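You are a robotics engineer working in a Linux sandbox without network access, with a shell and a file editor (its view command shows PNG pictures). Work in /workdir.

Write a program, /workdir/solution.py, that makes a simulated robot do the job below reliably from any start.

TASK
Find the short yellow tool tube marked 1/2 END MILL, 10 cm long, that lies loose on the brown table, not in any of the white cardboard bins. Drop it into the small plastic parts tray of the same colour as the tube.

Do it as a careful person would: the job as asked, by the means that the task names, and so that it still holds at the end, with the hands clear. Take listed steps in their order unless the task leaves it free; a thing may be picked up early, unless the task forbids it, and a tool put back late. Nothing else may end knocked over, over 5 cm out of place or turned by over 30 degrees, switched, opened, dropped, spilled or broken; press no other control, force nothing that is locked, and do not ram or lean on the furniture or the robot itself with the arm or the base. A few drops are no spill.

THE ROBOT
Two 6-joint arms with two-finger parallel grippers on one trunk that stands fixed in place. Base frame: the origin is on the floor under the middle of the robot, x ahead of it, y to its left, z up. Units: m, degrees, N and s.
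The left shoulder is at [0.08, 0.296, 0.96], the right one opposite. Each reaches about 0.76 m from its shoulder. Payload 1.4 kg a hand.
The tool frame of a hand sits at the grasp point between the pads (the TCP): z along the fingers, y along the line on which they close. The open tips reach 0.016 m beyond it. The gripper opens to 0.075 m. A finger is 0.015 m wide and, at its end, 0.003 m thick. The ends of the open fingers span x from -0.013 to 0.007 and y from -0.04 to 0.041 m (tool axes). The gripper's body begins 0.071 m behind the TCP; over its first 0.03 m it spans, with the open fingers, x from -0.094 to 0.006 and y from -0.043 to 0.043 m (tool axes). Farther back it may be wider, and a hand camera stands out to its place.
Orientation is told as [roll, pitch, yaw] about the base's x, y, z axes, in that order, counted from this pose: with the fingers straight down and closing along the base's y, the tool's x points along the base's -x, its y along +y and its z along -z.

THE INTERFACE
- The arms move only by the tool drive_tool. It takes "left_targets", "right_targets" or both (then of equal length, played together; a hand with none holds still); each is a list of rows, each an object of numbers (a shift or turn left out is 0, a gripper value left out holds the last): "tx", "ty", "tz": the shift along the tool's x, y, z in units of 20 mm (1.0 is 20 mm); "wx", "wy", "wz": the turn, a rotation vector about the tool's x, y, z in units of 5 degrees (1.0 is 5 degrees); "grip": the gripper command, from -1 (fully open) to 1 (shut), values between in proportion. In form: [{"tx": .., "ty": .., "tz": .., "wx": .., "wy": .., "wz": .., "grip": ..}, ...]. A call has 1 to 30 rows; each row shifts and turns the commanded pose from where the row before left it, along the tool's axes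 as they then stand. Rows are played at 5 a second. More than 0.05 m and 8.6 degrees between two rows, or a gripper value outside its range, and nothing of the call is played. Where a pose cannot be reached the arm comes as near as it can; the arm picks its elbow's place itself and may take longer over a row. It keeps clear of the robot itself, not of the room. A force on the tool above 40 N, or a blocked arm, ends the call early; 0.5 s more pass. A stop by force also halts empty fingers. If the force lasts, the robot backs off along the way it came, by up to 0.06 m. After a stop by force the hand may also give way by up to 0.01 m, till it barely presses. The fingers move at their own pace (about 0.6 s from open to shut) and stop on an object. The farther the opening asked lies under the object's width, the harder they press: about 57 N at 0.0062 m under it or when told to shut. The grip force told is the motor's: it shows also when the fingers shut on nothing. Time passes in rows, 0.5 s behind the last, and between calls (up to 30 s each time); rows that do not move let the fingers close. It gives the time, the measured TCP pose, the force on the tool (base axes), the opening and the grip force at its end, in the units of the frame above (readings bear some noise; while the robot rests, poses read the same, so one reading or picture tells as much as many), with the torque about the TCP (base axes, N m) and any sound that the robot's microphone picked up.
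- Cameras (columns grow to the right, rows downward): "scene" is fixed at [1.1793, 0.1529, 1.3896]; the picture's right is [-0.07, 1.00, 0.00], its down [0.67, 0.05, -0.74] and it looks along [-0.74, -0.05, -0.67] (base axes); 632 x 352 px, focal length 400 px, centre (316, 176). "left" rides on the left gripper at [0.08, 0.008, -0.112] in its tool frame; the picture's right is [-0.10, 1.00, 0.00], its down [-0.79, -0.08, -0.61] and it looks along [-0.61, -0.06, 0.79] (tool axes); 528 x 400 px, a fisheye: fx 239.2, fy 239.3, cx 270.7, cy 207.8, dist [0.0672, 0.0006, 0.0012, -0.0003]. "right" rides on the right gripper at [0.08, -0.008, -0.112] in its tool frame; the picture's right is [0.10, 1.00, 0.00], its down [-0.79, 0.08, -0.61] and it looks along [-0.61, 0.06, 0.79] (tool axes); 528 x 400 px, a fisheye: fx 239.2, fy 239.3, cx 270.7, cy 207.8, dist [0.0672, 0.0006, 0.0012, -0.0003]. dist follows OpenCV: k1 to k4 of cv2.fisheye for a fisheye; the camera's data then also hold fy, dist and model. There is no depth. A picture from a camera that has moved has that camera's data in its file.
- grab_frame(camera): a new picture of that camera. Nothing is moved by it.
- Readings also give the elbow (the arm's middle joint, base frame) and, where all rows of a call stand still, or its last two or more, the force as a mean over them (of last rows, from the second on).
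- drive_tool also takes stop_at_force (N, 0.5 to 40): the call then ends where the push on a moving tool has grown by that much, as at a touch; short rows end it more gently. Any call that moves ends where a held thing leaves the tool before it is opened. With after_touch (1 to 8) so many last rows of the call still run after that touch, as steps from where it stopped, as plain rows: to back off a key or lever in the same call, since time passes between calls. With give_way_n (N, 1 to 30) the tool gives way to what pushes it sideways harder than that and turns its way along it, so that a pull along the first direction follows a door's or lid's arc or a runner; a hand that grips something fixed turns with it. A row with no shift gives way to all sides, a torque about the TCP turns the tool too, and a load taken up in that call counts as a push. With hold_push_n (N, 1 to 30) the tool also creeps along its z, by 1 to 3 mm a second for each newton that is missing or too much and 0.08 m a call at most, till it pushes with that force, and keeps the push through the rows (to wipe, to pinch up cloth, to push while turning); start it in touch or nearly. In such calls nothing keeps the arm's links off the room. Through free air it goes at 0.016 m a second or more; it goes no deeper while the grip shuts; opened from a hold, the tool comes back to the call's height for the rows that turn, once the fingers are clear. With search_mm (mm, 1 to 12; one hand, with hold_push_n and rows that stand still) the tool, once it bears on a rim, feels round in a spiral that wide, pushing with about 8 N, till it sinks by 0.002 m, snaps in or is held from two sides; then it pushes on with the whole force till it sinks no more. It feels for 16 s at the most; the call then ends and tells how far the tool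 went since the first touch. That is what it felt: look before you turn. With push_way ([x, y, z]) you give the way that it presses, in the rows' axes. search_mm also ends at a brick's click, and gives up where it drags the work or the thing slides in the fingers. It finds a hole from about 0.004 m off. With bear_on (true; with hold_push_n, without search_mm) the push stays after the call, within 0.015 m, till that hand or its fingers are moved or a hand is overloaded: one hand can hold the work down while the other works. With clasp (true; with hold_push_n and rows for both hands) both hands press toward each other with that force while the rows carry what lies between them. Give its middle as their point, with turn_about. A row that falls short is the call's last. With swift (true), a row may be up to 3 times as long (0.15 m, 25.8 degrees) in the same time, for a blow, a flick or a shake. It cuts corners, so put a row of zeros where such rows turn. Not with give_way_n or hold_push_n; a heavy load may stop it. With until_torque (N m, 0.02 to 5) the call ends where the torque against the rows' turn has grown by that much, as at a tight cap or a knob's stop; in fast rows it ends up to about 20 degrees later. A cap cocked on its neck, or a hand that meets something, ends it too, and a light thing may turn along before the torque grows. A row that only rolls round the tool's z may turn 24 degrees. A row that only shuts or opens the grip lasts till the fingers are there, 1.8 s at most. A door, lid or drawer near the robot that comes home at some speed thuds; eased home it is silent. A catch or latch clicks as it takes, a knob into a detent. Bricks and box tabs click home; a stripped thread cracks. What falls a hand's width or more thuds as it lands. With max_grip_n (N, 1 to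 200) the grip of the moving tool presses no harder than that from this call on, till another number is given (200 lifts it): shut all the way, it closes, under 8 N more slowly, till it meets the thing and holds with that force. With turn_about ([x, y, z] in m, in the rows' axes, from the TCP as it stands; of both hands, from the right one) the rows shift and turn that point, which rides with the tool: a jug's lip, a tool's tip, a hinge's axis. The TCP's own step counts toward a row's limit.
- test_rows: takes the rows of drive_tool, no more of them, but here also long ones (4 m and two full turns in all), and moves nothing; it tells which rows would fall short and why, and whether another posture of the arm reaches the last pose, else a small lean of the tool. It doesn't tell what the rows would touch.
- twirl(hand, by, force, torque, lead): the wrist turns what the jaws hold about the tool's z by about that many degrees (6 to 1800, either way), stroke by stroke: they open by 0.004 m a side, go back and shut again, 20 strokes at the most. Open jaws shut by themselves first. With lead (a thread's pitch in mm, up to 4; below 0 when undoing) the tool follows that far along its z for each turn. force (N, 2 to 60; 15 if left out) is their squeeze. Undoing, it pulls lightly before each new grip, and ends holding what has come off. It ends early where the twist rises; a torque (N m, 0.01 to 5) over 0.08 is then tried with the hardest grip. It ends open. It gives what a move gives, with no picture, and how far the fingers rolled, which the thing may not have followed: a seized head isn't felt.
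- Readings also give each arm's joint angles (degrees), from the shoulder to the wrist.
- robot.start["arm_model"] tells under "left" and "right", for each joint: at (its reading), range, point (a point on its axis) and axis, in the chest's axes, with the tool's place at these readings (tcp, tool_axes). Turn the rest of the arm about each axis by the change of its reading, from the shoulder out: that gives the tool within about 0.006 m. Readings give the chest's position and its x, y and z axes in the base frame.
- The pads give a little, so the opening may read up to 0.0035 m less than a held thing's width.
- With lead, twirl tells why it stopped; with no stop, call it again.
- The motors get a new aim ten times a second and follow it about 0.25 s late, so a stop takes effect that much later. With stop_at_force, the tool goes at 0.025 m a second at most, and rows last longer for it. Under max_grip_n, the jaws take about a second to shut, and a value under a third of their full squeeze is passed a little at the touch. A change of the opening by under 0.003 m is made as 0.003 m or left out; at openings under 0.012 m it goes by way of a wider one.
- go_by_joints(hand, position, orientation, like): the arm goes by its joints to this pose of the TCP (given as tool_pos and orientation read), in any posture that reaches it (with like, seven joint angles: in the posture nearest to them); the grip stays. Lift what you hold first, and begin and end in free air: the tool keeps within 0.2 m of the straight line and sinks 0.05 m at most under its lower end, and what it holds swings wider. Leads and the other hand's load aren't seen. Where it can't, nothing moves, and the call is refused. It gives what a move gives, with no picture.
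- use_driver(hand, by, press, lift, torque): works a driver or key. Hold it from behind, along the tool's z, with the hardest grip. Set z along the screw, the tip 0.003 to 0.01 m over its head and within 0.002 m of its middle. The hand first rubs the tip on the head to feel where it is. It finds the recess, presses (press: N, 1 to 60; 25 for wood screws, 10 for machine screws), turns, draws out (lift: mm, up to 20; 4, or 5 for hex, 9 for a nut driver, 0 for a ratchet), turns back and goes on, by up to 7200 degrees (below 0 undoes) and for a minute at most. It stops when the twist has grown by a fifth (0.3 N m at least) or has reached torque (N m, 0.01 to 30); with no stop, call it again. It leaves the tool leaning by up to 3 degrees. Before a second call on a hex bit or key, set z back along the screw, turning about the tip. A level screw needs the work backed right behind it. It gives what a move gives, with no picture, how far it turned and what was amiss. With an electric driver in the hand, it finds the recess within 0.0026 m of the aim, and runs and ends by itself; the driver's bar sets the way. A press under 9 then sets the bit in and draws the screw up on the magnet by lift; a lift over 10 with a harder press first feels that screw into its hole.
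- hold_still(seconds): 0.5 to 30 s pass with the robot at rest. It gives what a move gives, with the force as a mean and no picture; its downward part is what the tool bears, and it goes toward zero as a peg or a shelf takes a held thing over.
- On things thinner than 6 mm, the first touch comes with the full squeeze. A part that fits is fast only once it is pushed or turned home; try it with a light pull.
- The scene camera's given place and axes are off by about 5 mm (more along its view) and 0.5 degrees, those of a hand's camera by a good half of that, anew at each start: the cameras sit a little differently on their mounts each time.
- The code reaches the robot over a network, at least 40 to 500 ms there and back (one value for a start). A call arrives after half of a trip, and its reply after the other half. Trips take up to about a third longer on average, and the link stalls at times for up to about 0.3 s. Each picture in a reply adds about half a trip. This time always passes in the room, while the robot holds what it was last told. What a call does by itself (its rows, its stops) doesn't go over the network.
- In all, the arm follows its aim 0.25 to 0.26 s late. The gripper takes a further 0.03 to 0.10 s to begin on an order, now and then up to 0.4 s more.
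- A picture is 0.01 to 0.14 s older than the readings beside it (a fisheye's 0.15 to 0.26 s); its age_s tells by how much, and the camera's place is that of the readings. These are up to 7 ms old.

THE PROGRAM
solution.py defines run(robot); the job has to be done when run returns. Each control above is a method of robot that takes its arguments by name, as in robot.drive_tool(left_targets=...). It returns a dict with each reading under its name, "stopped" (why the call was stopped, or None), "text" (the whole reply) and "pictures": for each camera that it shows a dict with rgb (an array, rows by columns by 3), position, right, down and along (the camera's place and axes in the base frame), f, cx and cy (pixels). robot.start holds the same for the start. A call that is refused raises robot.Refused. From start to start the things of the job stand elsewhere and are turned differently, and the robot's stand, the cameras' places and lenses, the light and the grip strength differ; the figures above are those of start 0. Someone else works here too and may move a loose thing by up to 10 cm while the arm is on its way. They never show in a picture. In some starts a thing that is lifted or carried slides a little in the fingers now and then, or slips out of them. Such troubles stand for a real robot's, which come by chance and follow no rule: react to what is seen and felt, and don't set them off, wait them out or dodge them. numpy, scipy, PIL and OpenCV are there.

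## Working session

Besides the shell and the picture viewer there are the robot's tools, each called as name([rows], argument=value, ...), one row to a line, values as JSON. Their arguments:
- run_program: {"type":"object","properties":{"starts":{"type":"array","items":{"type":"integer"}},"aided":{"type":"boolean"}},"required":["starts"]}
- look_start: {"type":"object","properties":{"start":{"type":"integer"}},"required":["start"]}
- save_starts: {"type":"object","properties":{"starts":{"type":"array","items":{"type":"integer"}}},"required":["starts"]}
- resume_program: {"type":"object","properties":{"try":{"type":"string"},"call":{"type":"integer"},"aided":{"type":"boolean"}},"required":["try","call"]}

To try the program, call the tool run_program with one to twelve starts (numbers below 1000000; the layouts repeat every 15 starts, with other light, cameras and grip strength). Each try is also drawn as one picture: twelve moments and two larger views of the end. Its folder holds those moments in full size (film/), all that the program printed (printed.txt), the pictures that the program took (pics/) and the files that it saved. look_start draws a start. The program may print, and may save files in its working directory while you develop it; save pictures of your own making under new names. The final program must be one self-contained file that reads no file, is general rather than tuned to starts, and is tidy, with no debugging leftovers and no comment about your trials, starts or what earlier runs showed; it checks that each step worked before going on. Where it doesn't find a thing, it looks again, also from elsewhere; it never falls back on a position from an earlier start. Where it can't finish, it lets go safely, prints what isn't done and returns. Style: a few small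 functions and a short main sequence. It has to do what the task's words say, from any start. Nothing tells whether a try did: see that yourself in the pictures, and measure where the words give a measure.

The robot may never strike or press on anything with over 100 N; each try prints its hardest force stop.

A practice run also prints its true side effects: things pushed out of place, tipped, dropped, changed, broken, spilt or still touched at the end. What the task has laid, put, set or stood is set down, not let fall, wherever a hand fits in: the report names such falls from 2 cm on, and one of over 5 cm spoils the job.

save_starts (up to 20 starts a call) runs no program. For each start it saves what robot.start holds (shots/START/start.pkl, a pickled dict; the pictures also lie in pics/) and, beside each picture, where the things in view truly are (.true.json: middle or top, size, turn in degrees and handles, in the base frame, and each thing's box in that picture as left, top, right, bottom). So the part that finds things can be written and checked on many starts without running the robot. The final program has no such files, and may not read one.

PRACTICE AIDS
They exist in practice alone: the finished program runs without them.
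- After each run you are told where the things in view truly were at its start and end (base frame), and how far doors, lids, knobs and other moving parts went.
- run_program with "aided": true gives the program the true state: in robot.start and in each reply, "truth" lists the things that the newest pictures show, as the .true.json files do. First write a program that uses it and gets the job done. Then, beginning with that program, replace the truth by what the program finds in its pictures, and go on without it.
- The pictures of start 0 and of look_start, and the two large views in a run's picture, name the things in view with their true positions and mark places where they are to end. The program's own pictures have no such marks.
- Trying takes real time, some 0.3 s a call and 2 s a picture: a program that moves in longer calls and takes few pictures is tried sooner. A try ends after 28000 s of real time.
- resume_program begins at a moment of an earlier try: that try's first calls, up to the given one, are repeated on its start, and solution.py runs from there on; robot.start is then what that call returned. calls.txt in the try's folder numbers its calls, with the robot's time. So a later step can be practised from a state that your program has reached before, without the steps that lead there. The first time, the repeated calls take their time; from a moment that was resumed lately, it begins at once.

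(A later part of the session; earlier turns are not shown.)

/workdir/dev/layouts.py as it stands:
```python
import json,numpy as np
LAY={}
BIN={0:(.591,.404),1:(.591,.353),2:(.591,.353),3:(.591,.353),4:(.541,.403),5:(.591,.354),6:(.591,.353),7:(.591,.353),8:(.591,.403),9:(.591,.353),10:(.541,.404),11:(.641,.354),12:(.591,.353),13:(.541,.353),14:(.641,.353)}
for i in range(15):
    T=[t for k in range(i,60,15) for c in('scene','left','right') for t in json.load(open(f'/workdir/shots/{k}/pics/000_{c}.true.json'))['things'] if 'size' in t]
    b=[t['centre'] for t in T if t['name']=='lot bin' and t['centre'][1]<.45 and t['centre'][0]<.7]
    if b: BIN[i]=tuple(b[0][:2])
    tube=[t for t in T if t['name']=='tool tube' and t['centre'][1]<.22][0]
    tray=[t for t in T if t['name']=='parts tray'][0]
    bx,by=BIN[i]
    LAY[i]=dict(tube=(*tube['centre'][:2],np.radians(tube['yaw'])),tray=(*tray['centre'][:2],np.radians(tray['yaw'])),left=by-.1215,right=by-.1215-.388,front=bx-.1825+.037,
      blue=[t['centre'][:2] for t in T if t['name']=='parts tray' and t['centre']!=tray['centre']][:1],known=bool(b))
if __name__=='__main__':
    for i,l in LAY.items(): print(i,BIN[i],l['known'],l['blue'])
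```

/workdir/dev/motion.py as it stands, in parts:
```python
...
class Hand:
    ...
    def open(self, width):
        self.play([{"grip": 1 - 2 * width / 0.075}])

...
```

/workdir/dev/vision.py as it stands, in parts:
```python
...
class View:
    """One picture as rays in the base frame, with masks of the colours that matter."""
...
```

```bash
cd /workdir && ls -la . dev && cat dev/plan.py
```

```text
.:
total 44
drwxr-xr-x  7 agent agent  4096 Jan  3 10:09 .
drwxr-xr-x 22 root  root   4096 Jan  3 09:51 ..
drwxr-xr-x  2 agent agent  4096 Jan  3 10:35 dev
drwxr-xr-x  2 agent agent  4096 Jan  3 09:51 pics
drwxr-xr-x 20 agent agent  4096 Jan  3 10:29 runs
drwxr-xr-x 62 agent agent  4096 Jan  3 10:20 shots
-rw-r--r--  1 agent agent 13927 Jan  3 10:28 solution.py
drwxr-xr-x  3 agent agent  4096 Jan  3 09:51 start0

dev:
total 48
drwxr-xr-x 2 agent agent 4096 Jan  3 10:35 .
drwxr-xr-x 7 agent agent 4096 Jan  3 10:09 ..
-rw-r--r-- 1 agent agent 1353 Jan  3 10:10 cam.py
-rw-r--r-- 1 agent agent  698 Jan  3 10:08 kin.py
-rw-r--r-- 1 agent agent 1096 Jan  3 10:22 layouts.py
-rw-r--r-- 1 agent agent 3002 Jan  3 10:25 motion.py
-rw-r--r-- 1 agent agent 8200 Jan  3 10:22 plan.py
-rw-r--r-- 1 agent agent  514 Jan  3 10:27 sheet.py
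-rw-r--r-- 1 agent agent 7558 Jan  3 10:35 vision.py
from collections import namedtuple

import numpy as np
from scipy.spatial.transform import Rotation

TABLE_Z = 0.74
TUBE = np.array([0.100, 0.019, 0.019])
TRAY = np.array([0.140, 0.100, 0.030])
TRAY_WALL = 0.003
BIN_HEIGHT = 0.093
CABINET_GAP = 0.085
UP = np.array([0.0, 0.0, 1.0])
DOWN = np.diag([-1.0, 1.0, -1.0])

ARM_BASE = np.array([0.06, 0.30, 0.96])
SHOULDER, UPPER_ARM, FOREARM, FOREARM_BEND, WRIST = 0.02, 0.264, 0.2522, np.radians(13.76), 0.074
WRIST_TO_TCP = np.array([0.044, 0.0, 0.1663])
PINCH = np.array([-0.003, 0.0, 0.009])
GRASP_OPENING, RELEASE_OPENING = 0.044, 0.036
HOVER = 0.06

Pose = namedtuple("Pose", "p R")
Room = namedtuple("Room", "left right trays")


def turn(axes, *angles):
    """Rotation matrices for turns (radians) about the named, co-moving axes."""
    total = np.eye(3)
    for axis, angle in zip(axes, angles):
        i, j = {"x": (1, 2), "y": (2, 0), "z": (0, 1)}[axis]
        step = np.tile(np.eye(3), np.shape(angle) + (1, 1))
        step[..., i, i] = step[..., j, j] = np.cos(angle)
        step[..., j, i], step[..., i, j] = np.sin(angle), -np.sin(angle)
        total = total @ step
    return total


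def apply(R, v):
    return (R @ np.asarray(v)[..., None])[..., 0]


def compose(a, b):
    return Pose(a.p + apply(a.R, b.p), a.R @ b.R)


def invert(a):
    back = np.swapaxes(a.R, -1, -2)
    return Pose(-apply(back, a.p), back)


def place(pose, points):
    return pose.p[..., None, :] + points @ np.swapaxes(pose.R, -1, -2)


def corners(size):
    return np.array([[x, y, z] for x in (-.5, .5) for y in (-.5, .5) for z in (-.5, .5)]) * size


def lying(x, y, yaw, size):
    return Pose(np.array([x, y, TABLE_Z + size[2] / 2]), turn("z", yaw))


def arm_state(tool):
    """Heading, wrist pivot (out, up from the shoulder) and the three wrist angles that give a tool pose."""
    w = tool.p - apply(tool.R, WRIST_TO_TCP) - ARM_BASE
    heading = np.arctan2(w[..., 1], w[..., 0])
    m = turn("z", -heading) @ tool.R @ DOWN
    pitch = np.arctan2(m[..., 0, 2], m[..., 2, 2])
    side = -np.arcsin(np.clip(m[..., 1, 2], -1, 1))
    roll = np.arctan2(m[..., 1, 0], m[..., 1, 1])
    out = np.hypot(w[..., 0], w[..., 1]) - SHOULDER + WRIST * np.sin(pitch)
    return np.stack([heading, out, w[..., 2] + WRIST * np.cos(pitch), pitch, side, roll], -1)


def arm_pose(state):
    heading, out, up, pitch, side, roll = np.moveaxis(state, -1, 0)
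    R = turn("zyxz", heading, pitch, side, roll) @ DOWN
    out = out + SHOULDER - WRIST * np.sin(pitch)
    w = np.stack([out * np.cos(heading), out * np.sin(heading), up - WRIST * np.cos(pitch)], -1)
    return Pose(ARM_BASE + w + apply(R, WRIST_TO_TCP), R)


def reach_margins(tool):
    """What a pose leaves of the arm's length (m) and of the wrist joints' travel (degrees)."""
    _, out, up, pitch, side, roll = np.moveaxis(arm_state(tool), -1, 0)
    span = np.hypot(out, up)
    sag = np.arccos(np.clip((span ** 2 + FOREARM ** 2 - UPPER_ARM ** 2) / (2 * span * FOREARM), -1, 1))
    bend = np.pi / 2 + pitch + np.arctan2(up, out) - sag - FOREARM_BEND
    travel = np.minimum(88 - np.degrees(np.maximum(abs(bend), abs(side))), 118 - np.degrees(abs(roll)))
    return UPPER_ARM + FOREARM - span, travel


def hand_balls(opening):
    """Balls (x, y, z, radius) in the tool frame that cover the hand; the first two are the fingertips."""
    w = opening / 2
    half = [(-0.003, w + 0.0015, 0.013, 0.003), (-0.004, w + 0.004, -0.006, 0.006), (-0.002, w + 0.008, -0.028, 0.008),
            (-0.028, w + 0.008, -0.035, 0.008)]
    half += [(x, w + 0.021, -0.066, 0.009) for x in (-0.002, -0.03, -0.058, -0.086)]
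    half += [(x, 0.033, -0.085, 0.012) for x in (-0.004, -0.044, -0.084)]
    balls = [(x, s * y, z, r) for x, y, z, r in half for s in (1, -1)]
    balls += [(0.084, 0.008, -0.117, 0.017), (0.05, 0.005, -0.12, 0.008), (0.015, 0.002, -0.122, 0.008)]
    return np.array(balls + [(-0.044, 0, z, 0.033) for z in (-0.12, -0.16, -0.2, -0.24)])


def box_distance(gaps):
    """Signed distance to a box from the gaps along its axes (last dimension)."""
    return np.linalg.norm(np.maximum(gaps, 0), axis=-1) + np.minimum(gaps.max(-1), 0)


def distance(points, room):
    """How far points are from the bins, the cabinet and the trays' walls."""
    y, z = points[..., 1], points[..., 2] - TABLE_Z
    d = np.minimum(box_distance(np.stack([room.left - y, z - BIN_HEIGHT], -1)), y - room.right + CABINET_GAP)
    for tray in room.trays:
        outside = box_distance(abs((points - tray.p) @ tray.R[:, :2]) - (TRAY[:2] - TRAY_WALL) / 2)
        d = np.minimum(d, box_distance(np.stack([abs(outside) - TRAY_WALL / 2, z - TRAY[2]], -1)))
    return d


def clearance(tool, opening, room):
    """The hand's least gap to its surroundings; the fingers may come down to the table."""
    balls = hand_balls(opening)
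    points = place(tool, balls[:, :3])
    above = points[..., 2] - TABLE_Z + np.where(balls[:, 2] > -0.03, 0.02, 0)
    return (np.minimum(distance(points, room), above) - balls[:, 3]).min(-1)


def shortfall(value, wanted, unit):
    return (np.maximum(wanted - value, 0) / unit) ** 2


def pose_cost(tool, opening, room):
    length, travel = reach_margins(tool)
    gap = clearance(tool, opening, room)
    return (shortfall(length, 0.02, 0.015) + shortfall(length, 0.005, 0.001) + shortfall(travel, 8, 3)
            + shortfall(gap, 0.025, 0.012) + shortfall(gap, 0.012, 0.003))


def backed_off(tool, by=HOVER):
    way = UP - 0.5 * tool.R[..., 2]
    return Pose(tool.p + by * way / way[..., 2:], tool.R)


GRASP_RANGE = np.array([0.034, np.radians(45), np.radians(30), np.radians(25)])
DROP_RANGE = np.array([0.02, 0.025, 0.035, np.radians(45), np.radians(40), np.radians(70)])


def grasp_option(v, flip, tube, room):
    """Tool pose, the tube's pose in the hand and the cost of grasps v = (offset, pitch, lean, skew)."""
    offset, pitch, lean, skew = np.moveaxis(v, -1, 0)
    R = turn("zxy", skew, lean, pitch) @ DOWN
    rise = 0.009 * abs(np.sin(lean))
    pinch = np.stack([offset, 0 * offset, rise], -1)
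    tool = compose(Pose(tube.p, tube.R @ turn("z", flip)), Pose(pinch - apply(R, PINCH), R))
    R = turn("y", pitch) @ DOWN
    held = invert(Pose(pinch - apply(R, PINCH), R))
    cost = ((offset / 0.022) ** 2 + ((pitch + 0.15) / 0.5) ** 2 + (lean / 0.2) ** 2 + (skew / 0.14) ** 2
            + pose_cost(tool, GRASP_OPENING, room) + 0.3 * pose_cost(backed_off(tool), GRASP_OPENING, room))
    return tool, held, cost


def drop_option(v, flip, held, tray, room):
    """Tool pose and cost of letting go at v = (x, y, height, yaw, pitch, roll) of the tube in the tray."""
    x, y, height, yaw, pitch, roll = np.moveaxis(v, -1, 0)
    fall = height + DROP_RANGE[2] + 0.006
    z = fall + TRAY_WALL + (TUBE[2] + TUBE[0] * abs(np.sin(pitch)) - TRAY[2]) / 2
    inside = Pose(np.stack([x, y, z], -1), turn("zyx", yaw + flip, pitch, roll))
    tool = compose(compose(tray, inside), invert(held))
    flat = place(Pose(inside.p, turn("z", yaw)), corners(TUBE))[..., :2]
    spare = (TRAY[:2] / 2 - TRAY_WALL - abs(flat)).min((-1, -2))
    cost = ((fall / 0.022) ** 2 + (pitch / 0.35) ** 2 + (roll / 0.5) ** 2 + (y / 0.015) ** 2 + (yaw / 0.6) ** 2
            + shortfall(spare, 0.017, 0.005) + pose_cost(tool, RELEASE_OPENING, room))
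    return tool, cost


def search(cost, span, flips):
    """The cheapest (cost, values, flip) with values within +-span, by repeated random sampling."""
    rng, found = np.random.default_rng(0), []
    for flip in flips:
        v = rng.uniform(-span, span, (1500, len(span)))
        for _ in range(16):
            costs = cost(v, flip)
            best = v[np.argsort(costs)[:50]]
            v = np.clip(rng.multivariate_normal(best.mean(0), 1.5 * np.cov(best.T), 400), -span, span)
            v[0] = best[0]
        found.append((costs.min(), best[0], flip))
    return min(found, key=lambda option: option[0])


def plan_grasp(tube, tray, room):
    def cost(v, flip):
        _, held, grasp = grasp_option(v[:, :4], flip[0], tube, room)
        return grasp + drop_option(v[:, 4:], flip[1], held, tray, room)[1]
    return search(cost, np.r_[GRASP_RANGE, DROP_RANGE], [(a, b) for a in (0, np.pi) for b in (0, np.pi)])
```

```bash
cd /workdir && cat dev/motion.py && cat dev/vision.py && cat /tmp/ev.py
```

```text
def within_reach(tool):
    state = arm_state(tool)
    span = np.hypot(state[..., 1], state[..., 2])
    state[..., 1:3] *= np.minimum(1, (UPPER_ARM + FOREARM - 0.0015) / span)[..., None]
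    return arm_pose(state)


def turn_between(a, b):
    return Rotation.from_matrix(a.R.T @ b.R).as_rotvec(degrees=True)


def line(a, b, step, arch=0.0):
    """Poses along a straight (or arched) way, with the wrist joints turning evenly."""
    start, end = arm_state(a), arm_state(b)
    count = max((np.linalg.norm(b.p - a.p) + 2 * arch) / step, np.degrees(np.linalg.norm((end - start)[3:])) / 5.5, 1)
    t = np.linspace(0, 1, int(np.ceil(count)) + 1)[1:, None]
    p = a.p + t * (b.p - a.p) + arch * np.sin(np.pi * t) * UP
    return within_reach(Pose(p, arm_pose(start + t * (end - start)).R))


def read_pose(reading, side):
    R = Rotation.from_euler("xyz", reading[side + "_orientation"], degrees=True).as_matrix()
    return Pose(np.array(reading[side + "_tool_pos"]), R @ DOWN)


def row(a, b):
    shift, spin = a.R.T @ (b.p - a.p) / 0.02, turn_between(a, b) / 5
    return dict(zip(("tx", "ty", "tz", "wx", "wy", "wz"), map(float, np.r_[shift, spin])))


class Hand:
    """The left hand. `aim` is the commanded pose, which the soft joints trail."""

    def __init__(self, robot):
        self.robot = robot
        self.note(robot.start)
        self.aim = self.pose

    def note(self, reading):
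        self.pose, self.width = read_pose(reading, "left"), reading["left_grip_width"]
        self.reading = reading

    def play(self, rows, **options):
        reading = self.robot.drive_tool(left_targets=rows, **options)
        self.note(reading)
        if reading["stopped"] or "out of reach" in reading["text"]:
            print("CUT", reading["stopped"], [l for l in reading["text"].split("\n") if "reach" in l])
            self.aim = self.pose
        return not reading["stopped"]

    def follow(self, path):
        poses = [self.aim] + [Pose(p, R) for p, R in zip(*path)]
        for first in range(0, len(poses) - 1, 30):
            part = poses[first:first + 31]
            self.aim = part[-1]
            if not self.play([row(a, b) for a, b in zip(part, part[1:])]):
                return False
        return True

    def move(self, target, step=0.015, arch=0.0):
        return self.follow(line(self.aim, target, step, arch))

    def settle(self, target, within=0.003, tries=3):
        """Shift the aim by what the tool still lacks."""
        for _ in range(tries):
            lack = target.p - self.pose.p
            print("   lack", np.round(lack * 1000, 1), np.round(turn_between(self.pose, target), 1))
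            if np.linalg.norm(lack) < within:
                break
            if not self.move(Pose(self.aim.p + lack, self.aim.R), step=0.006):
                return False
        return True

    def open(self, width):
        self.play([{"grip": 1 - 2 * width / 0.075}])

    def close(self):
        self.play([{"grip": 1.0}, {}, {}], max_grip_n=25)
from plan import *
import cv2

AISLE = 0.47
TUBE_OUTLINE = TUBE - [0.001, 0.002, 0.002]


def search(cost, span, rounds=16):
    """The values within +-span that cost least, and that cost, by repeated random sampling."""
    rng, span = np.random.default_rng(0), np.asarray(span)
    v = rng.uniform(-span, span, (1500, len(span)))
    v[0] = 0
    for _ in range(rounds):
        costs = cost(v)
        best = v[np.argsort(costs)[:40]]
        v = np.clip(rng.multivariate_normal(best.mean(0), 1.5 * np.cov(best.T), 300), -span, span)
        v[0] = best[0]
    return best[0], costs.min()


def lying(x, y, yaw, size):
    return Pose(np.stack([x, y, 0 * x + TABLE_Z + size[2] / 2], -1), turn("z", yaw))


def beyond_wall(points, tray):
    """How far points lie outside the middle of a tray's wall, seen from above."""
    return box_distance(abs((points - tray.p) @ tray.R[:, :2]) - (TRAY[:2] - TRAY_WALL) / 2)


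def resting(x, y, yaw, tray):
    """Pose of the tube at rest on the table, on the tray's floor or across its rim."""
    flat, along = lying(x, y, yaw, TUBE), np.linspace(-0.045, 0.045, 16)
    beyond = beyond_wall(place(flat, along[:, None] * [1, 0, 0]), tray)
    under = np.where(abs(beyond) < 0.0035, TRAY[2], np.where(beyond < 0, TRAY_WALL, 0))
    back, front = np.mgrid[:8, 8:16].reshape(2, -1)
    slopes = (under[..., front] - under[..., back]) / (along[front] - along[back])
    heights = under[..., back] - slopes * along[back]
    slope = np.take_along_axis(slopes, heights.argmax(-1)[..., None], -1)[..., 0]
    return Pose(flat.p + heights.max(-1)[..., None] * UP, turn("zy", yaw, -np.arctan(slope)))


def grow(image, by):
    return cv2.dilate(image.astype(np.float32), np.ones((2 * by + 1,) * 2, np.uint8))


def pixel_rays(picture):
    v, u = np.indices(picture["rgb"].shape[:2])
    x, y = (u - picture["cx"]) / picture["f"], (v - picture["cy"]) / picture.get("fy", picture["f"])
    radius = np.hypot(x, y) + 1e-9
    angle = np.arctan(radius)
    if picture.get("model") == "fisheye":
        for _ in range(6):
            angle = radius / np.polyval(np.r_[picture["dist"][::-1], 1], angle ** 2)
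    local = np.stack([x / radius * np.sin(angle), y / radius * np.sin(angle), np.cos(angle)], -1)
    return local @ np.array([picture["right"], picture["down"], picture["along"]])


class View:
    """One picture as rays in the base frame, with masks of the colours that matter."""

    def __init__(self, picture):
        self.origin, self.focal, self.rays = np.array(picture["position"]), picture["f"], pixel_rays(picture)
        red, green, blue = cv2.split(cv2.GaussianBlur(picture["rgb"].astype(np.float32), (0, 0), 0.6))
        gold, level = 1.6 * green - blue - 0.6 * red, red + 10
        self.green = green
        self.yellow = (gold > 0.12 * level + 2) & (gold > 0.4 * grow(gold, 1))
        self.blue = blue - red > 0.3 * blue + 10
        self.cardboard = (green - blue > 0.085 * level) & (gold > -0.025 * level) & ~self.yellow
        self.rgb = picture["rgb"]

    def on_plane(self, height):
        """Where the rays meet the plane at this height over the table."""
        depth = (self.origin[2] - TABLE_Z - height) / np.maximum(-self.rays[..., 2], 1e-3)
        return self.origin + depth[..., None] * self.rays

    def miss(self, rays, box, size):
        """By how many pixels rays pass outside a box's outline (negative: inside)."""
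        origin = apply(np.swapaxes(box.R, -1, -2), self.origin - box.p)[..., None, :]
        way, gaps = rays @ box.R, []
        for i, j in (0, 1), (1, 2), (2, 0):
            a, b = way[..., i], way[..., j]
            gap = abs(origin[..., i] * b - origin[..., j] * a) - (size[i] * abs(b) + size[j] * abs(a)) / 2
            gaps.append(gap / np.sqrt(a * a + b * b + 1e-9))
        depth = np.maximum(-np.einsum("...i,...i", origin, way), 0.01)
        return np.max(gaps, 0) * self.focal / depth

    def covered(self, box, size, margin=0):
        return self.miss(self.rays, box, size) < margin

    def edges(self, masks, where):
        """Rays just inside and just outside the masks' borders, thinned out to a few hundred pairs."""
        pairs = []
        for mask in masks:
            for a, b in (np.s_[1:], np.s_[:-1]), (np.s_[:, 1:], np.s_[:, :-1]):
                for inner, outer in (a, b), (b, a):
                    at = mask[inner] & ~mask[outer] & where[inner] & where[outer]
                    pairs.append(np.stack([self.rays[inner][at], self.rays[outer][at]], 1))
        pairs = np.concatenate(pairs)
        return pairs[np.random.default_rng(0).permutation(len(pairs))[:300]]

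    def with_label(self, blob):
        """The blob's colour mask, and the same joined with what is as bright as a label on it."""
        return self.yellow, self.yellow | (self.green > 0.85 * np.percentile(self.green[blob], 85))

    def fit(self, edges, size, model, span, prior=0.0):
        """Values within +-span for which the box at model(values) has its outline on the edges."""
        def cost(v):
            box = model(v)
            inner, outer = (self.miss(edges[:, side], box, size) for side in (0, 1))
            off = np.where(outer > inner, np.minimum(abs(inner + outer) / 2, 15), 15)
            return np.log1p(off ** 2).mean(-1) + prior * ((v / span) ** 2).sum(-1)
        return search(cost, span)[0]


def find_bins(view):
    """The y at which the row of cardboard bins begins."""
    top = view.on_plane(BIN_HEIGHT)
    strip = (view.on_plane(0)[..., 0] > 0.5) & (top[..., 0] < 0.8) & (abs(top[..., 1] - 0.25) < 0.25)
    order = np.argsort(-top[strip][:, 1])
    votes = np.where(view.cardboard | view.yellow, 1.0, -1.0)[strip][order]
    return top[strip][order[np.cumsum(votes).argmax()], 1] - 0.005


def blobs(view, mask, bins):
    """The mask's patches that lie on the open table, as (area, middle, pixels), largest first."""
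    points = view.on_plane(0.015)
    on_table = (abs(points[..., 0] - 0.65) < 0.35) & (abs(points[..., 1] - bins + AISLE / 2) < AISLE / 2 + 0.02)
    area = np.linalg.norm(points - view.origin, axis=-1) ** 2 / view.focal ** 2 / abs(view.rays[..., 2])
    count, labels = cv2.connectedComponents(grow(mask & on_table, 2).astype(np.uint8))
    found = []
    for label in range(1, count):
        blob = mask & on_table & (labels == label)
        if area[blob].sum() > 1e-4 and view.cardboard[(grow(blob, 6) > grow(blob, 2))].mean() < 0.3:
            found.append((area[blob].sum(), np.average(points[blob], 0, area[blob]), blob))
    return sorted(found, key=lambda patch: -patch[0])


def find_tray(view, mask, bins):
    for area, middle, blob in blobs(view, mask, bins)[:1]:
        def model(v):
            return lying(middle[0] + v[..., 0], middle[1] + v[..., 1], v[..., 2], TRAY)
        if area > 0.003:
            return model(view.fit(view.edges([mask], grow(blob, 1) > 0), TRAY, model, [0.05, 0.05, 1.8]))
    return None


def find_tube(view, tray, bins):
    free = ~view.covered(tray, TRAY + 0.004, 2)
    for area, middle, blob in blobs(view, view.yellow & free, bins)[:3]:
        def model(v):
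            return resting(middle[0] + v[..., 0], middle[1] + v[..., 1], v[..., 2], tray)
        near = np.linalg.norm(view.on_plane(0.015) - middle, axis=-1) < 0.085
        tube = model(view.fit(view.edges(view.with_label(blob), near & free), TUBE_OUTLINE, model, [0.05, 0.05, 1.8]))
        inside = view.covered(tube, TUBE, 1.5)
        return tube, area, inside[blob].mean(), view.with_label(blob)[1][view.covered(tube, TUBE_OUTLINE) & free].mean()
    return None
import sys,time;sys.path.insert(0,'dev')
from vision import *
from layouts import LAY
import pickle
np.set_printoptions(precision=1,suppress=True,linewidth=200)
def err(P,t): return np.array([(P.p[0]-t[0])*1000,(P.p[1]-t[1])*1000,(np.degrees(np.arctan2(P.R[1,0],P.R[0,0])-t[2])+90)%180-90])
for i in range(int(sys.argv[1]),int(sys.argv[2])):
    l=LAY[i%15];t0=time.time()
    v=View(pickle.load(open(f'shots/{i}/start.pkl','rb'))['pictures']['scene'])
    b=find_bins(v);tray=find_tray(v,v.yellow,b);r=find_tube(v,tray,b) if tray else None;blue=find_tray(v,v.blue,b)
    print(i,'%.1fs'%(time.time()-t0),'wall %.0f'%((b-l['left'])*1000),'tray',tray and err(tray,l['tray']),'tube',r and (err(r[0],l['tube']),'%.0f %.2f %.2f'%(r[1]*1e6,r[2],r[3])),'blue',blue and (blue.p[:2]*1000).round())
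```

```bash
cd /workdir && sed -n '/^def run/,$p' solution.py && cat dev/layouts.py dev/cam.py dev/sheet.py && ls runs shots | head -120
```

```text
def run(robot):
    np.set_printoptions(precision=4,suppress=True)
    hand=Hand(robot)
    r=read_pose(robot.start,'right'); d=r.R.T@(np.array([0.21,-0.18,1.04])-r.p)/6/0.02
    robot.drive_tool(right_targets=[dict(tx=d[0],ty=d[1],tz=d[2])]*6)
    T=robot.start['truth']; tube,tray=things(T)
    left=[t['centre'][1]-0.1455 for t in T if t['name']=='tool tube' and t.get('size')==[0.16,0.019,0.019]][0]
    room=Room(left,left-.388,[tray])
    c,v,f=plan_grasp(tube,tray,room);g,held,_=grasp_option(v[:4],f[0],tube,room)
    hand.open(GRASP_OPENING)
    hand.move(backed_off(g,0.14),step=0.025)
    tube,tray=things(snap(robot,hand,'high'));room=Room(left,left-.388,[tray])
    c,v,f=plan_grasp(tube,tray,room);g,held,_=grasp_option(v[:4],f[0],tube,room)
    hand.move(backed_off(g))
    snap(robot,hand,'hover')
    hand.move(backed_off(g,0.025));hand.settle(backed_off(g,0.025))
    snap(robot,hand,'near')
    hand.move(Pose(hand.aim.p+g.p-backed_off(g,0.025).p,g.R),step=0.006)
    hand.move(Pose(hand.aim.p-0.008*UP,g.R))
    snap(robot,hand,'down')
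    hand.close()
    snap(robot,hand,'closed')
    hand.move(backed_off(g,0.075),step=0.012)
    _,tray=things(snap(robot,hand,'lifted'));room=Room(left,left-.388,[tray])
    c,v,f=search(lambda v,flip:drop_option(v,flip,held,tray,room)[1],DROP_RANGE,(0,np.pi))
    d,_=drop_option(v,f,held,tray,room)
    hand.move(backed_off(d))
    snap(robot,hand,'over')
    d=Pose(d.p+0.012*UP,d.R);hand.move(Pose(d.p+0.02*UP,d.R));snap(robot,hand,'mid');hand.move(d,step=0.008);hand.settle(d,tries=1)
    snap(robot,hand,'low')
    hand.open(RELEASE_OPENING)
    hand.move(Pose(d.p+0.05*UP,d.R));hand.move(backed_off(d,0.1))
    snap(robot,hand,'after')
import json,numpy as np
LAY={}
BIN={0:(.591,.404),1:(.591,.353),2:(.591,.353),3:(.591,.353),4:(.541,.403),5:(.591,.354),6:(.591,.353),7:(.591,.353),8:(.591,.403),9:(.591,.353),10:(.541,.404),11:(.641,.354),12:(.591,.353),13:(.541,.353),14:(.641,.353)}
for i in range(15):
    T=[t for k in range(i,60,15) for c in('scene','left','right') for t in json.load(open(f'/workdir/shots/{k}/pics/000_{c}.true.json'))['things'] if 'size' in t]
    b=[t['centre'] for t in T if t['name']=='lot bin' and t['centre'][1]<.45 and t['centre'][0]<.7]
    if b: BIN[i]=tuple(b[0][:2])
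    tube=[t for t in T if t['name']=='tool tube' and t['centre'][1]<.22][0]
    tray=[t for t in T if t['name']=='parts tray'][0]
    bx,by=BIN[i]
    LAY[i]=dict(tube=(*tube['centre'][:2],np.radians(tube['yaw'])),tray=(*tray['centre'][:2],np.radians(tray['yaw'])),left=by-.1215,right=by-.1215-.388,front=bx-.1825+.037,
      blue=[t['centre'][:2] for t in T if t['name']=='parts tray' and t['centre']!=tray['centre']][:1],known=bool(b))
if __name__=='__main__':
    for i,l in LAY.items(): print(i,BIN[i],l['known'],l['blue'])
import numpy as np, cv2
def project(cam,P):
    d=np.asarray(P,float)-cam['position']
    x,y,z=d@cam['right'],d@cam['down'],d@cam['along']
    if 'dist' in cam:
        r=np.hypot(x,y)+1e-12; t=np.arctan2(r,z); k=cam['dist']
        s=t*(1+k[0]*t**2+k[1]*t**4+k[2]*t**6+k[3]*t**8)/r
        return np.stack([cam['cx']+cam['f']*x*s,cam['cy']+cam['fy']*y*s],-1)
    return np.stack([cam['cx']+cam['f']*x/z,cam['cy']+cam['f']*y/z],-1)
def rays(cam,uv):
    uv=np.asarray(uv,float)
    x=(uv[...,0]-cam['cx'])/cam['f'];y=(uv[...,1]-cam['cy'])/cam.get('fy',cam['f']);z=np.ones_like(x)
    if 'dist' in cam:
        r=np.hypot(x,y)+1e-12;t=r.copy();k=cam['dist']
        for _ in range(8): t=r/(1+k[0]*t**2+k[1]*t**4+k[2]*t**6+k[3]*t**8)
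        x,y,z=x*np.sin(t)/r,y*np.sin(t)/r,np.cos(t)
    d=x[...,None]*cam['right']+y[...,None]*cam['down']+z[...,None]*cam['along']
    return d/np.linalg.norm(d,axis=-1,keepdims=True)
def boxedges(lo,hi):
    c=np.array([[(lo,hi)[(i>>k)&1][k] for k in range(3)] for i in range(8)],float)
    return [(c[i],c[i|1<<k]) for i in range(8) for k in range(3) if not i>>k&1]
def draw(im,cam,edges,S,col,R=np.eye(3),p=np.zeros(3),off=(0,0)):
    for a,b in edges:
        P=np.linspace(a,b,8)@R.T+p
        uv=(project(cam,P)+0.5-off)*S-0.5
        cv2.polylines(im,[np.round(uv*8).astype(np.int32)],False,col,1,cv2.LINE_AA,3)
import sys,pickle,cv2,numpy as np
rows=[]
tags=sys.argv[1].split(',');cam=sys.argv[2]
for d in sys.argv[3:]:
    L=pickle.load(open(f'runs/{d}/log.pkl','rb'))
    ims=[]
    for t in tags:
        e=[e for e in L if e['tag']==t][0]
        im=e[cam]['rgb']
        im=im[40:340,90:450] if cam=='left' else im[100:352,130:490]
        ims.append(cv2.putText(im.copy(),t,(5,20),0,.7,(255,0,0),2))
    rows.append(np.hstack(ims))
cv2.imwrite('/tmp/m0.png' if cam=='left' else '/tmp/m1.png',np.vstack(rows)[...,::-1])
runs:
002_start1
005_start9
006_start0
006_start1
006_start2
006_start3
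006_start8
006_start9
007_start10
007_start11
007_start12
007_start13
007_start14
007_start4
007_start5
007_start6
007_start7
007_start8

shots:
0
1
10
11
12
13
14
15
16
17
18
19
2
20
21
22
23
24
25
26
27
28
29
3
30
31
32
33
34
35
36
37
38
39
4
40
41
42
43
44
45
46
47
48
49
5
50
51
52
53
54
55
56
57
58
59
6
7
8
9
```

```bash
cd /workdir && cat > /tmp/v1.py <<'E'
import sys;sys.path.insert(0,'dev')
from vision import *
import pickle
rows=[]
for i in map(int,sys.argv[1:]):
    v=View(pickle.load(open(f'shots/{i}/start.pkl','rb'))['pictures']['scene'])
    m=np.zeros_like(v.rgb);m[v.cardboard]=(200,200,200);m[v.yellow]=(255,255,0);m[v.blue]=(0,0,255)
    rows.append(np.hstack([v.rgb,m]))
cv2.imwrite('/tmp/m0.png',np.vstack(rows)[...,::-1])
E
python /tmp/v1.py 31 47 49
```

```text
(no output)
```

View /tmp/m0.png

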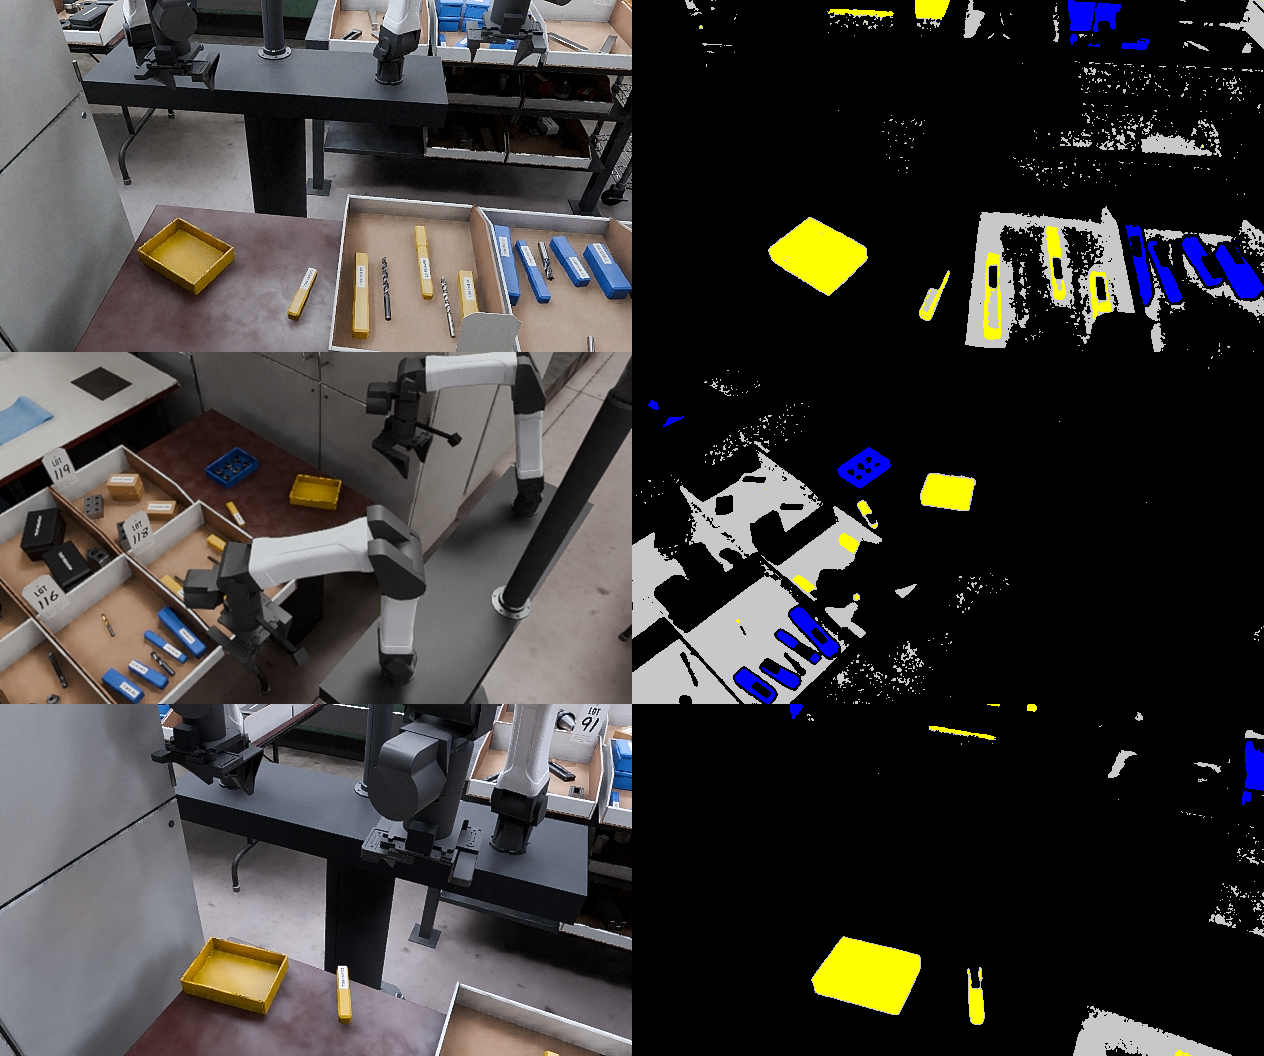

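```bash
cd /workdir && python - <<'E'
import pickle,cv2,numpy as np
rows=[]
for d in ['007_start4','007_start12']:
    L=pickle.load(open(f'runs/{d}/log.pkl','rb'))
    rows.append(np.hstack([[e for e in L if e['tag']==t][0]['left']['rgb'] for t in ('high','lifted','over')]))
cv2.imwrite('/tmp/m0.png',np.vstack(rows)[...,::-1])
E
python - <<'E'
import pickle,numpy as np
np.set_printoptions(precision=2,suppress=True)
P=[]
for i in range(60):
    s=pickle.load(open(f'/workdir/shots/{i}/start.pkl','rb'))
    P.append(s['left_tool_pos']+s['right_tool_pos']+s['left_orientation']+s['right_orientation']+list(s['pictures']['scene']['position']))
P=np.array(P);print(P.min(0),P.max(0),sep='\n');print(P[:,12:])
E
```

```text
[ 0.24  0.09  0.96  0.25 -0.17  0.96 -0.7  -0.4  -0.4  -0.4  -0.7  -0.6
 -0.09 -0.15  1.27]
[ 0.37  0.49  1.03  0.35 -0.05  1.02  0.8   0.7   0.3   0.6   0.4   0.6
  1.41  0.73  1.86]
[[ 1.18  0.15  1.39]
 [ 0.77  0.47  1.46]
 [ 1.04  0.47  1.31]
 [ 1.12  0.49  1.35]
 [ 0.77  0.07  1.48]
 [ 1.08 -0.15  1.39]
 [ 0.94  0.37  1.3 ]
 [ 0.99  0.05  1.28]
 [ 1.11  0.16  1.37]
 [ 1.02  0.09  1.36]
 [ 1.08  0.04  1.41]
 [ 1.01 -0.06  1.34]
 [ 1.07 -0.05  1.37]
 [ 0.94  0.03  1.35]
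 [ 0.92  0.03  1.5 ]
 [ 1.23  0.04  1.32]
 [ 1.    0.31  1.54]
 [ 0.96  0.55  1.83]
 [ 0.9   0.65  1.45]
 [ 0.83 -0.    1.41]
 [ 1.08  0.04  1.31]
 [ 1.15  0.15  1.32]
 [ 1.26  0.13  1.51]
 [ 1.02  0.26  1.45]
 [ 0.86 -0.06  1.5 ]
 [ 1.1   0.27  1.34]
 [ 0.05  0.73  1.86]
 [ 0.87  0.23  1.49]
 [ 0.89 -0.01  1.4 ]
 [ 1.41  0.22  1.44]
 [ 1.1  -0.07  1.47]
 [ 1.13  0.26  1.42]
 [ 1.02 -0.09  1.52]
 [ 1.17  0.23  1.42]
 [ 1.    0.41  1.31]
 [ 0.81  0.25  1.51]
 [ 0.99 -0.04  1.39]
 [ 0.95 -0.07  1.44]
 [ 1.03  0.47  1.53]
 [ 1.08  0.15  1.27]
 [ 1.08  0.06  1.41]
 [ 0.99  0.23  1.34]
 [ 1.07 -0.07  1.37]
 [ 1.08  0.17  1.7 ]
 [ 1.13  0.5   1.33]
 [ 1.22  0.02  1.32]
 [ 1.08  0.26  1.31]
 [-0.09  0.73  1.8 ]
 [ 1.17  0.2   1.41]
 [ 0.86  0.28  1.32]
 [ 1.08  0.24  1.46]
 [ 0.38  0.71  1.52]
 [ 0.95 -0.02  1.47]
 [ 0.71  0.47  1.51]
 [ 1.29  0.25  1.56]
 [ 1.27  0.64  1.45]
 [ 0.98  0.32  1.29]
 [ 1.27  0.19  1.64]
 [ 0.89  0.14  1.39]
 [ 1.18  0.28  1.37]]
```

View /tmp/m0.png

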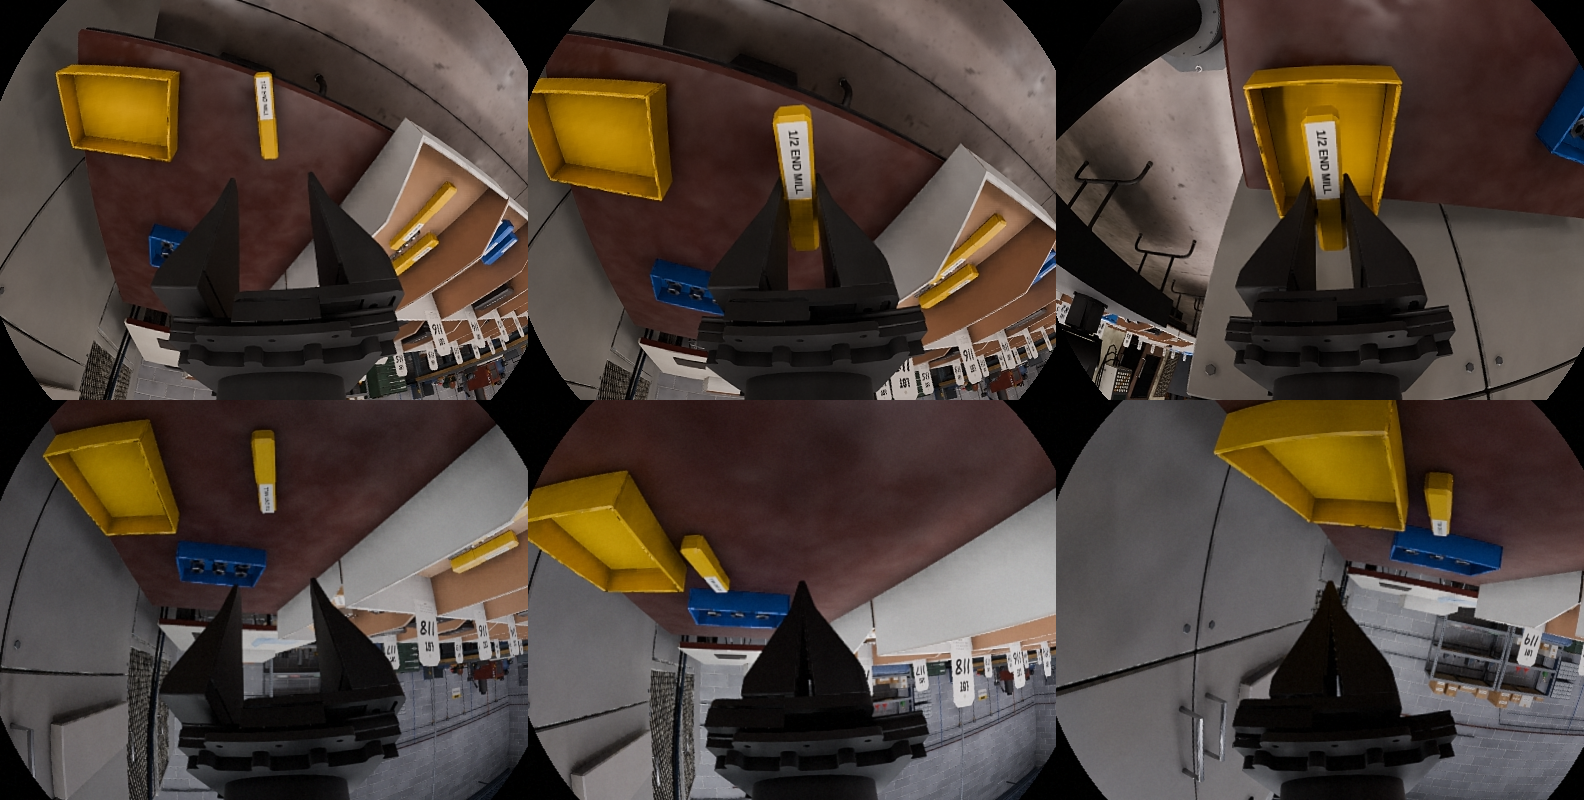

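```bash
cd /workdir && sed -n '/^import pickle/,/^def run/p' solution.py | tail -40; python - <<'E'
import pickle
L=pickle.load(open('/workdir/runs/007_start4/log.pkl','rb'))
e=L[1];print(e.keys());print({k:v for k,v in e['left'].items() if k!='rgb'});print(e['truth_left']);print(e['pose'],e['width'])
E
```

```text
import pickle
LOG=[]
def snap(robot,hand,tag):
    out={'tag':tag,'pose':tuple(hand.pose),'aim':tuple(hand.aim),'width':hand.width}
    for c in ('scene','left'):
        r=robot.grab_frame(camera=c); out[c]=r['pictures'][c]; out['truth_'+c]=r['truth']
    LOG.append(out); pickle.dump(LOG,open('log.pkl','wb'))
    T=out['truth_scene']+out['truth_left']
    t=[t for t in T if t['name']=='tool tube' and t['centre'][1]<.23][:1]
    if t and tag in('closed','lifted','over','mid','low','after','down'): print(tag,np.round(1000*hand.pose.R.T@(np.array(t[0]['centre'])-hand.pose.p)),hand.width,t[0]['tilt'],end=' | ')
    if 0: print(tag,hand.reading['clock'],hand.pose.p,hand.width,hand.reading['left_force'],[(t['centre'],t['yaw'],t['tilt']) for t in T if t['name']=='tool tube' and t['centre'][1]<.23][:1])
    return T
def things(T):
    tube=[t for t in T if t['name']=='tool tube' and t['centre'][1]<.23][0]
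    tray=sorted([t for t in T if t['name']=='parts tray'],key=lambda t:t['centre'][0])[0]
    return lying(*tube['centre'][:2],np.radians(tube['yaw']),TUBE),lying(*tray['centre'][:2],np.radians(tray['yaw']),TRAY)
def run(robot):
dict_keys(['tag', 'pose', 'aim', 'width', 'scene', 'truth_scene', 'left', 'truth_left'])
{'position': array([0.3277, 0.0876, 0.9205]), 'right': array([-0.3324,  0.9431,  0.0032]), 'down': array([0.6275, 0.2187, 0.7473]), 'along': array([ 0.704 ,  0.2504, -0.6646]), 'f': 239.2, 'cx': 270.7, 'cy': 207.8, 'fy': 239.3, 'dist': array([ 0.0672,  0.0006,  0.0012, -0.0003]), 'model': 'fisheye', 'age_s': 0.182}
[{'name': 'tool tube', 'centre': [0.426, 0.128, 0.749], 'size': [0.1, 0.019, 0.019], 'yaw': 25.0, 'tilt': 0, 'foot_top_z': [0.74, 0.759]}, {'name': 'parts tray', 'centre': [0.467, -0.04, 0.755], 'size': [0.14, 0.1, 0.03], 'yaw': 98.0, 'tilt': 0, 'foot_top_z': [0.74, 0.77]}, {'name': 'tool tube', 'centre': [0.57, 0.32, 0.756], 'size': [0.16, 0.025, 0.025], 'yaw': 3.0, 'tilt': 0, 'foot_top_z': [0.743, 0.768]}, {'name': 'drill bit', 'centre': [0.546, 0.362, 0.748], 'size': [0.13, 0.01, 0.01], 'yaw': -176.0, 'tilt': 0, 'foot_top_z': [0.743, 0.753]}, {'name': 'flange nut', 'centre': [0.699, 0.04, 0.751], 'size': [0.028, 0.024, 0.016], 'yaw': -50.0, 'tilt': 0, 'foot_top_z': [0.743, 0.759]}, {'name': 'parts tray', 'centre': [0.719, 0.08, 0.755], 'size': [0.14, 0.1, 0.03], 'yaw': -90.0, 'tilt': 0, 'foot_top_z': [0.74, 0.77]}, {'name': 'tool tube', 'centre': [0.483, 0.427, 0.753], 'size': [0.16, 0.019, 0.019], 'yaw': -177.0, 'tilt': 0, 'foot_top_z': [0.743, 0.762]}, {'name': 'lot bin', 'centre': [0.541, 0.403, 0.838], 'size': [0.243, 0.365, 0.196], 'yaw': -90.0, 'tilt': 0, 'foot_top_z': [0.74, 0.936]}, {'name': 'flange nut', 'centre': [0.739, 0.04, 0.751],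 'size': [0.028, 0.024, 0.016], 'yaw': 10.0, 'tilt': 0, 'foot_top_z': [0.743, 0.759]}, {'name': 'drill bit', 'centre': [0.57, 0.463, 0.747], 'size': [0.118, 0.008, 0.008], 'yaw': -176.0, 'tilt': 0, 'foot_top_z': [0.743, 0.751]}, {'name': 'tool tube', 'centre': [0.573, 0.496, 0.756], 'size': [0.13, 0.025, 0.025], 'yaw': 0.0, 'tilt': 0, 'foot_top_z': [0.743, 0.768]}]
(array([0.4207, 0.121 , 0.8247]), array([[-0.89040497, -0.42185394,  0.17093347],
       [-0.41709616,  0.90655986,  0.06465295],
       [-0.18223553, -0.01372838, -0.98315906]])) 0.0439
```

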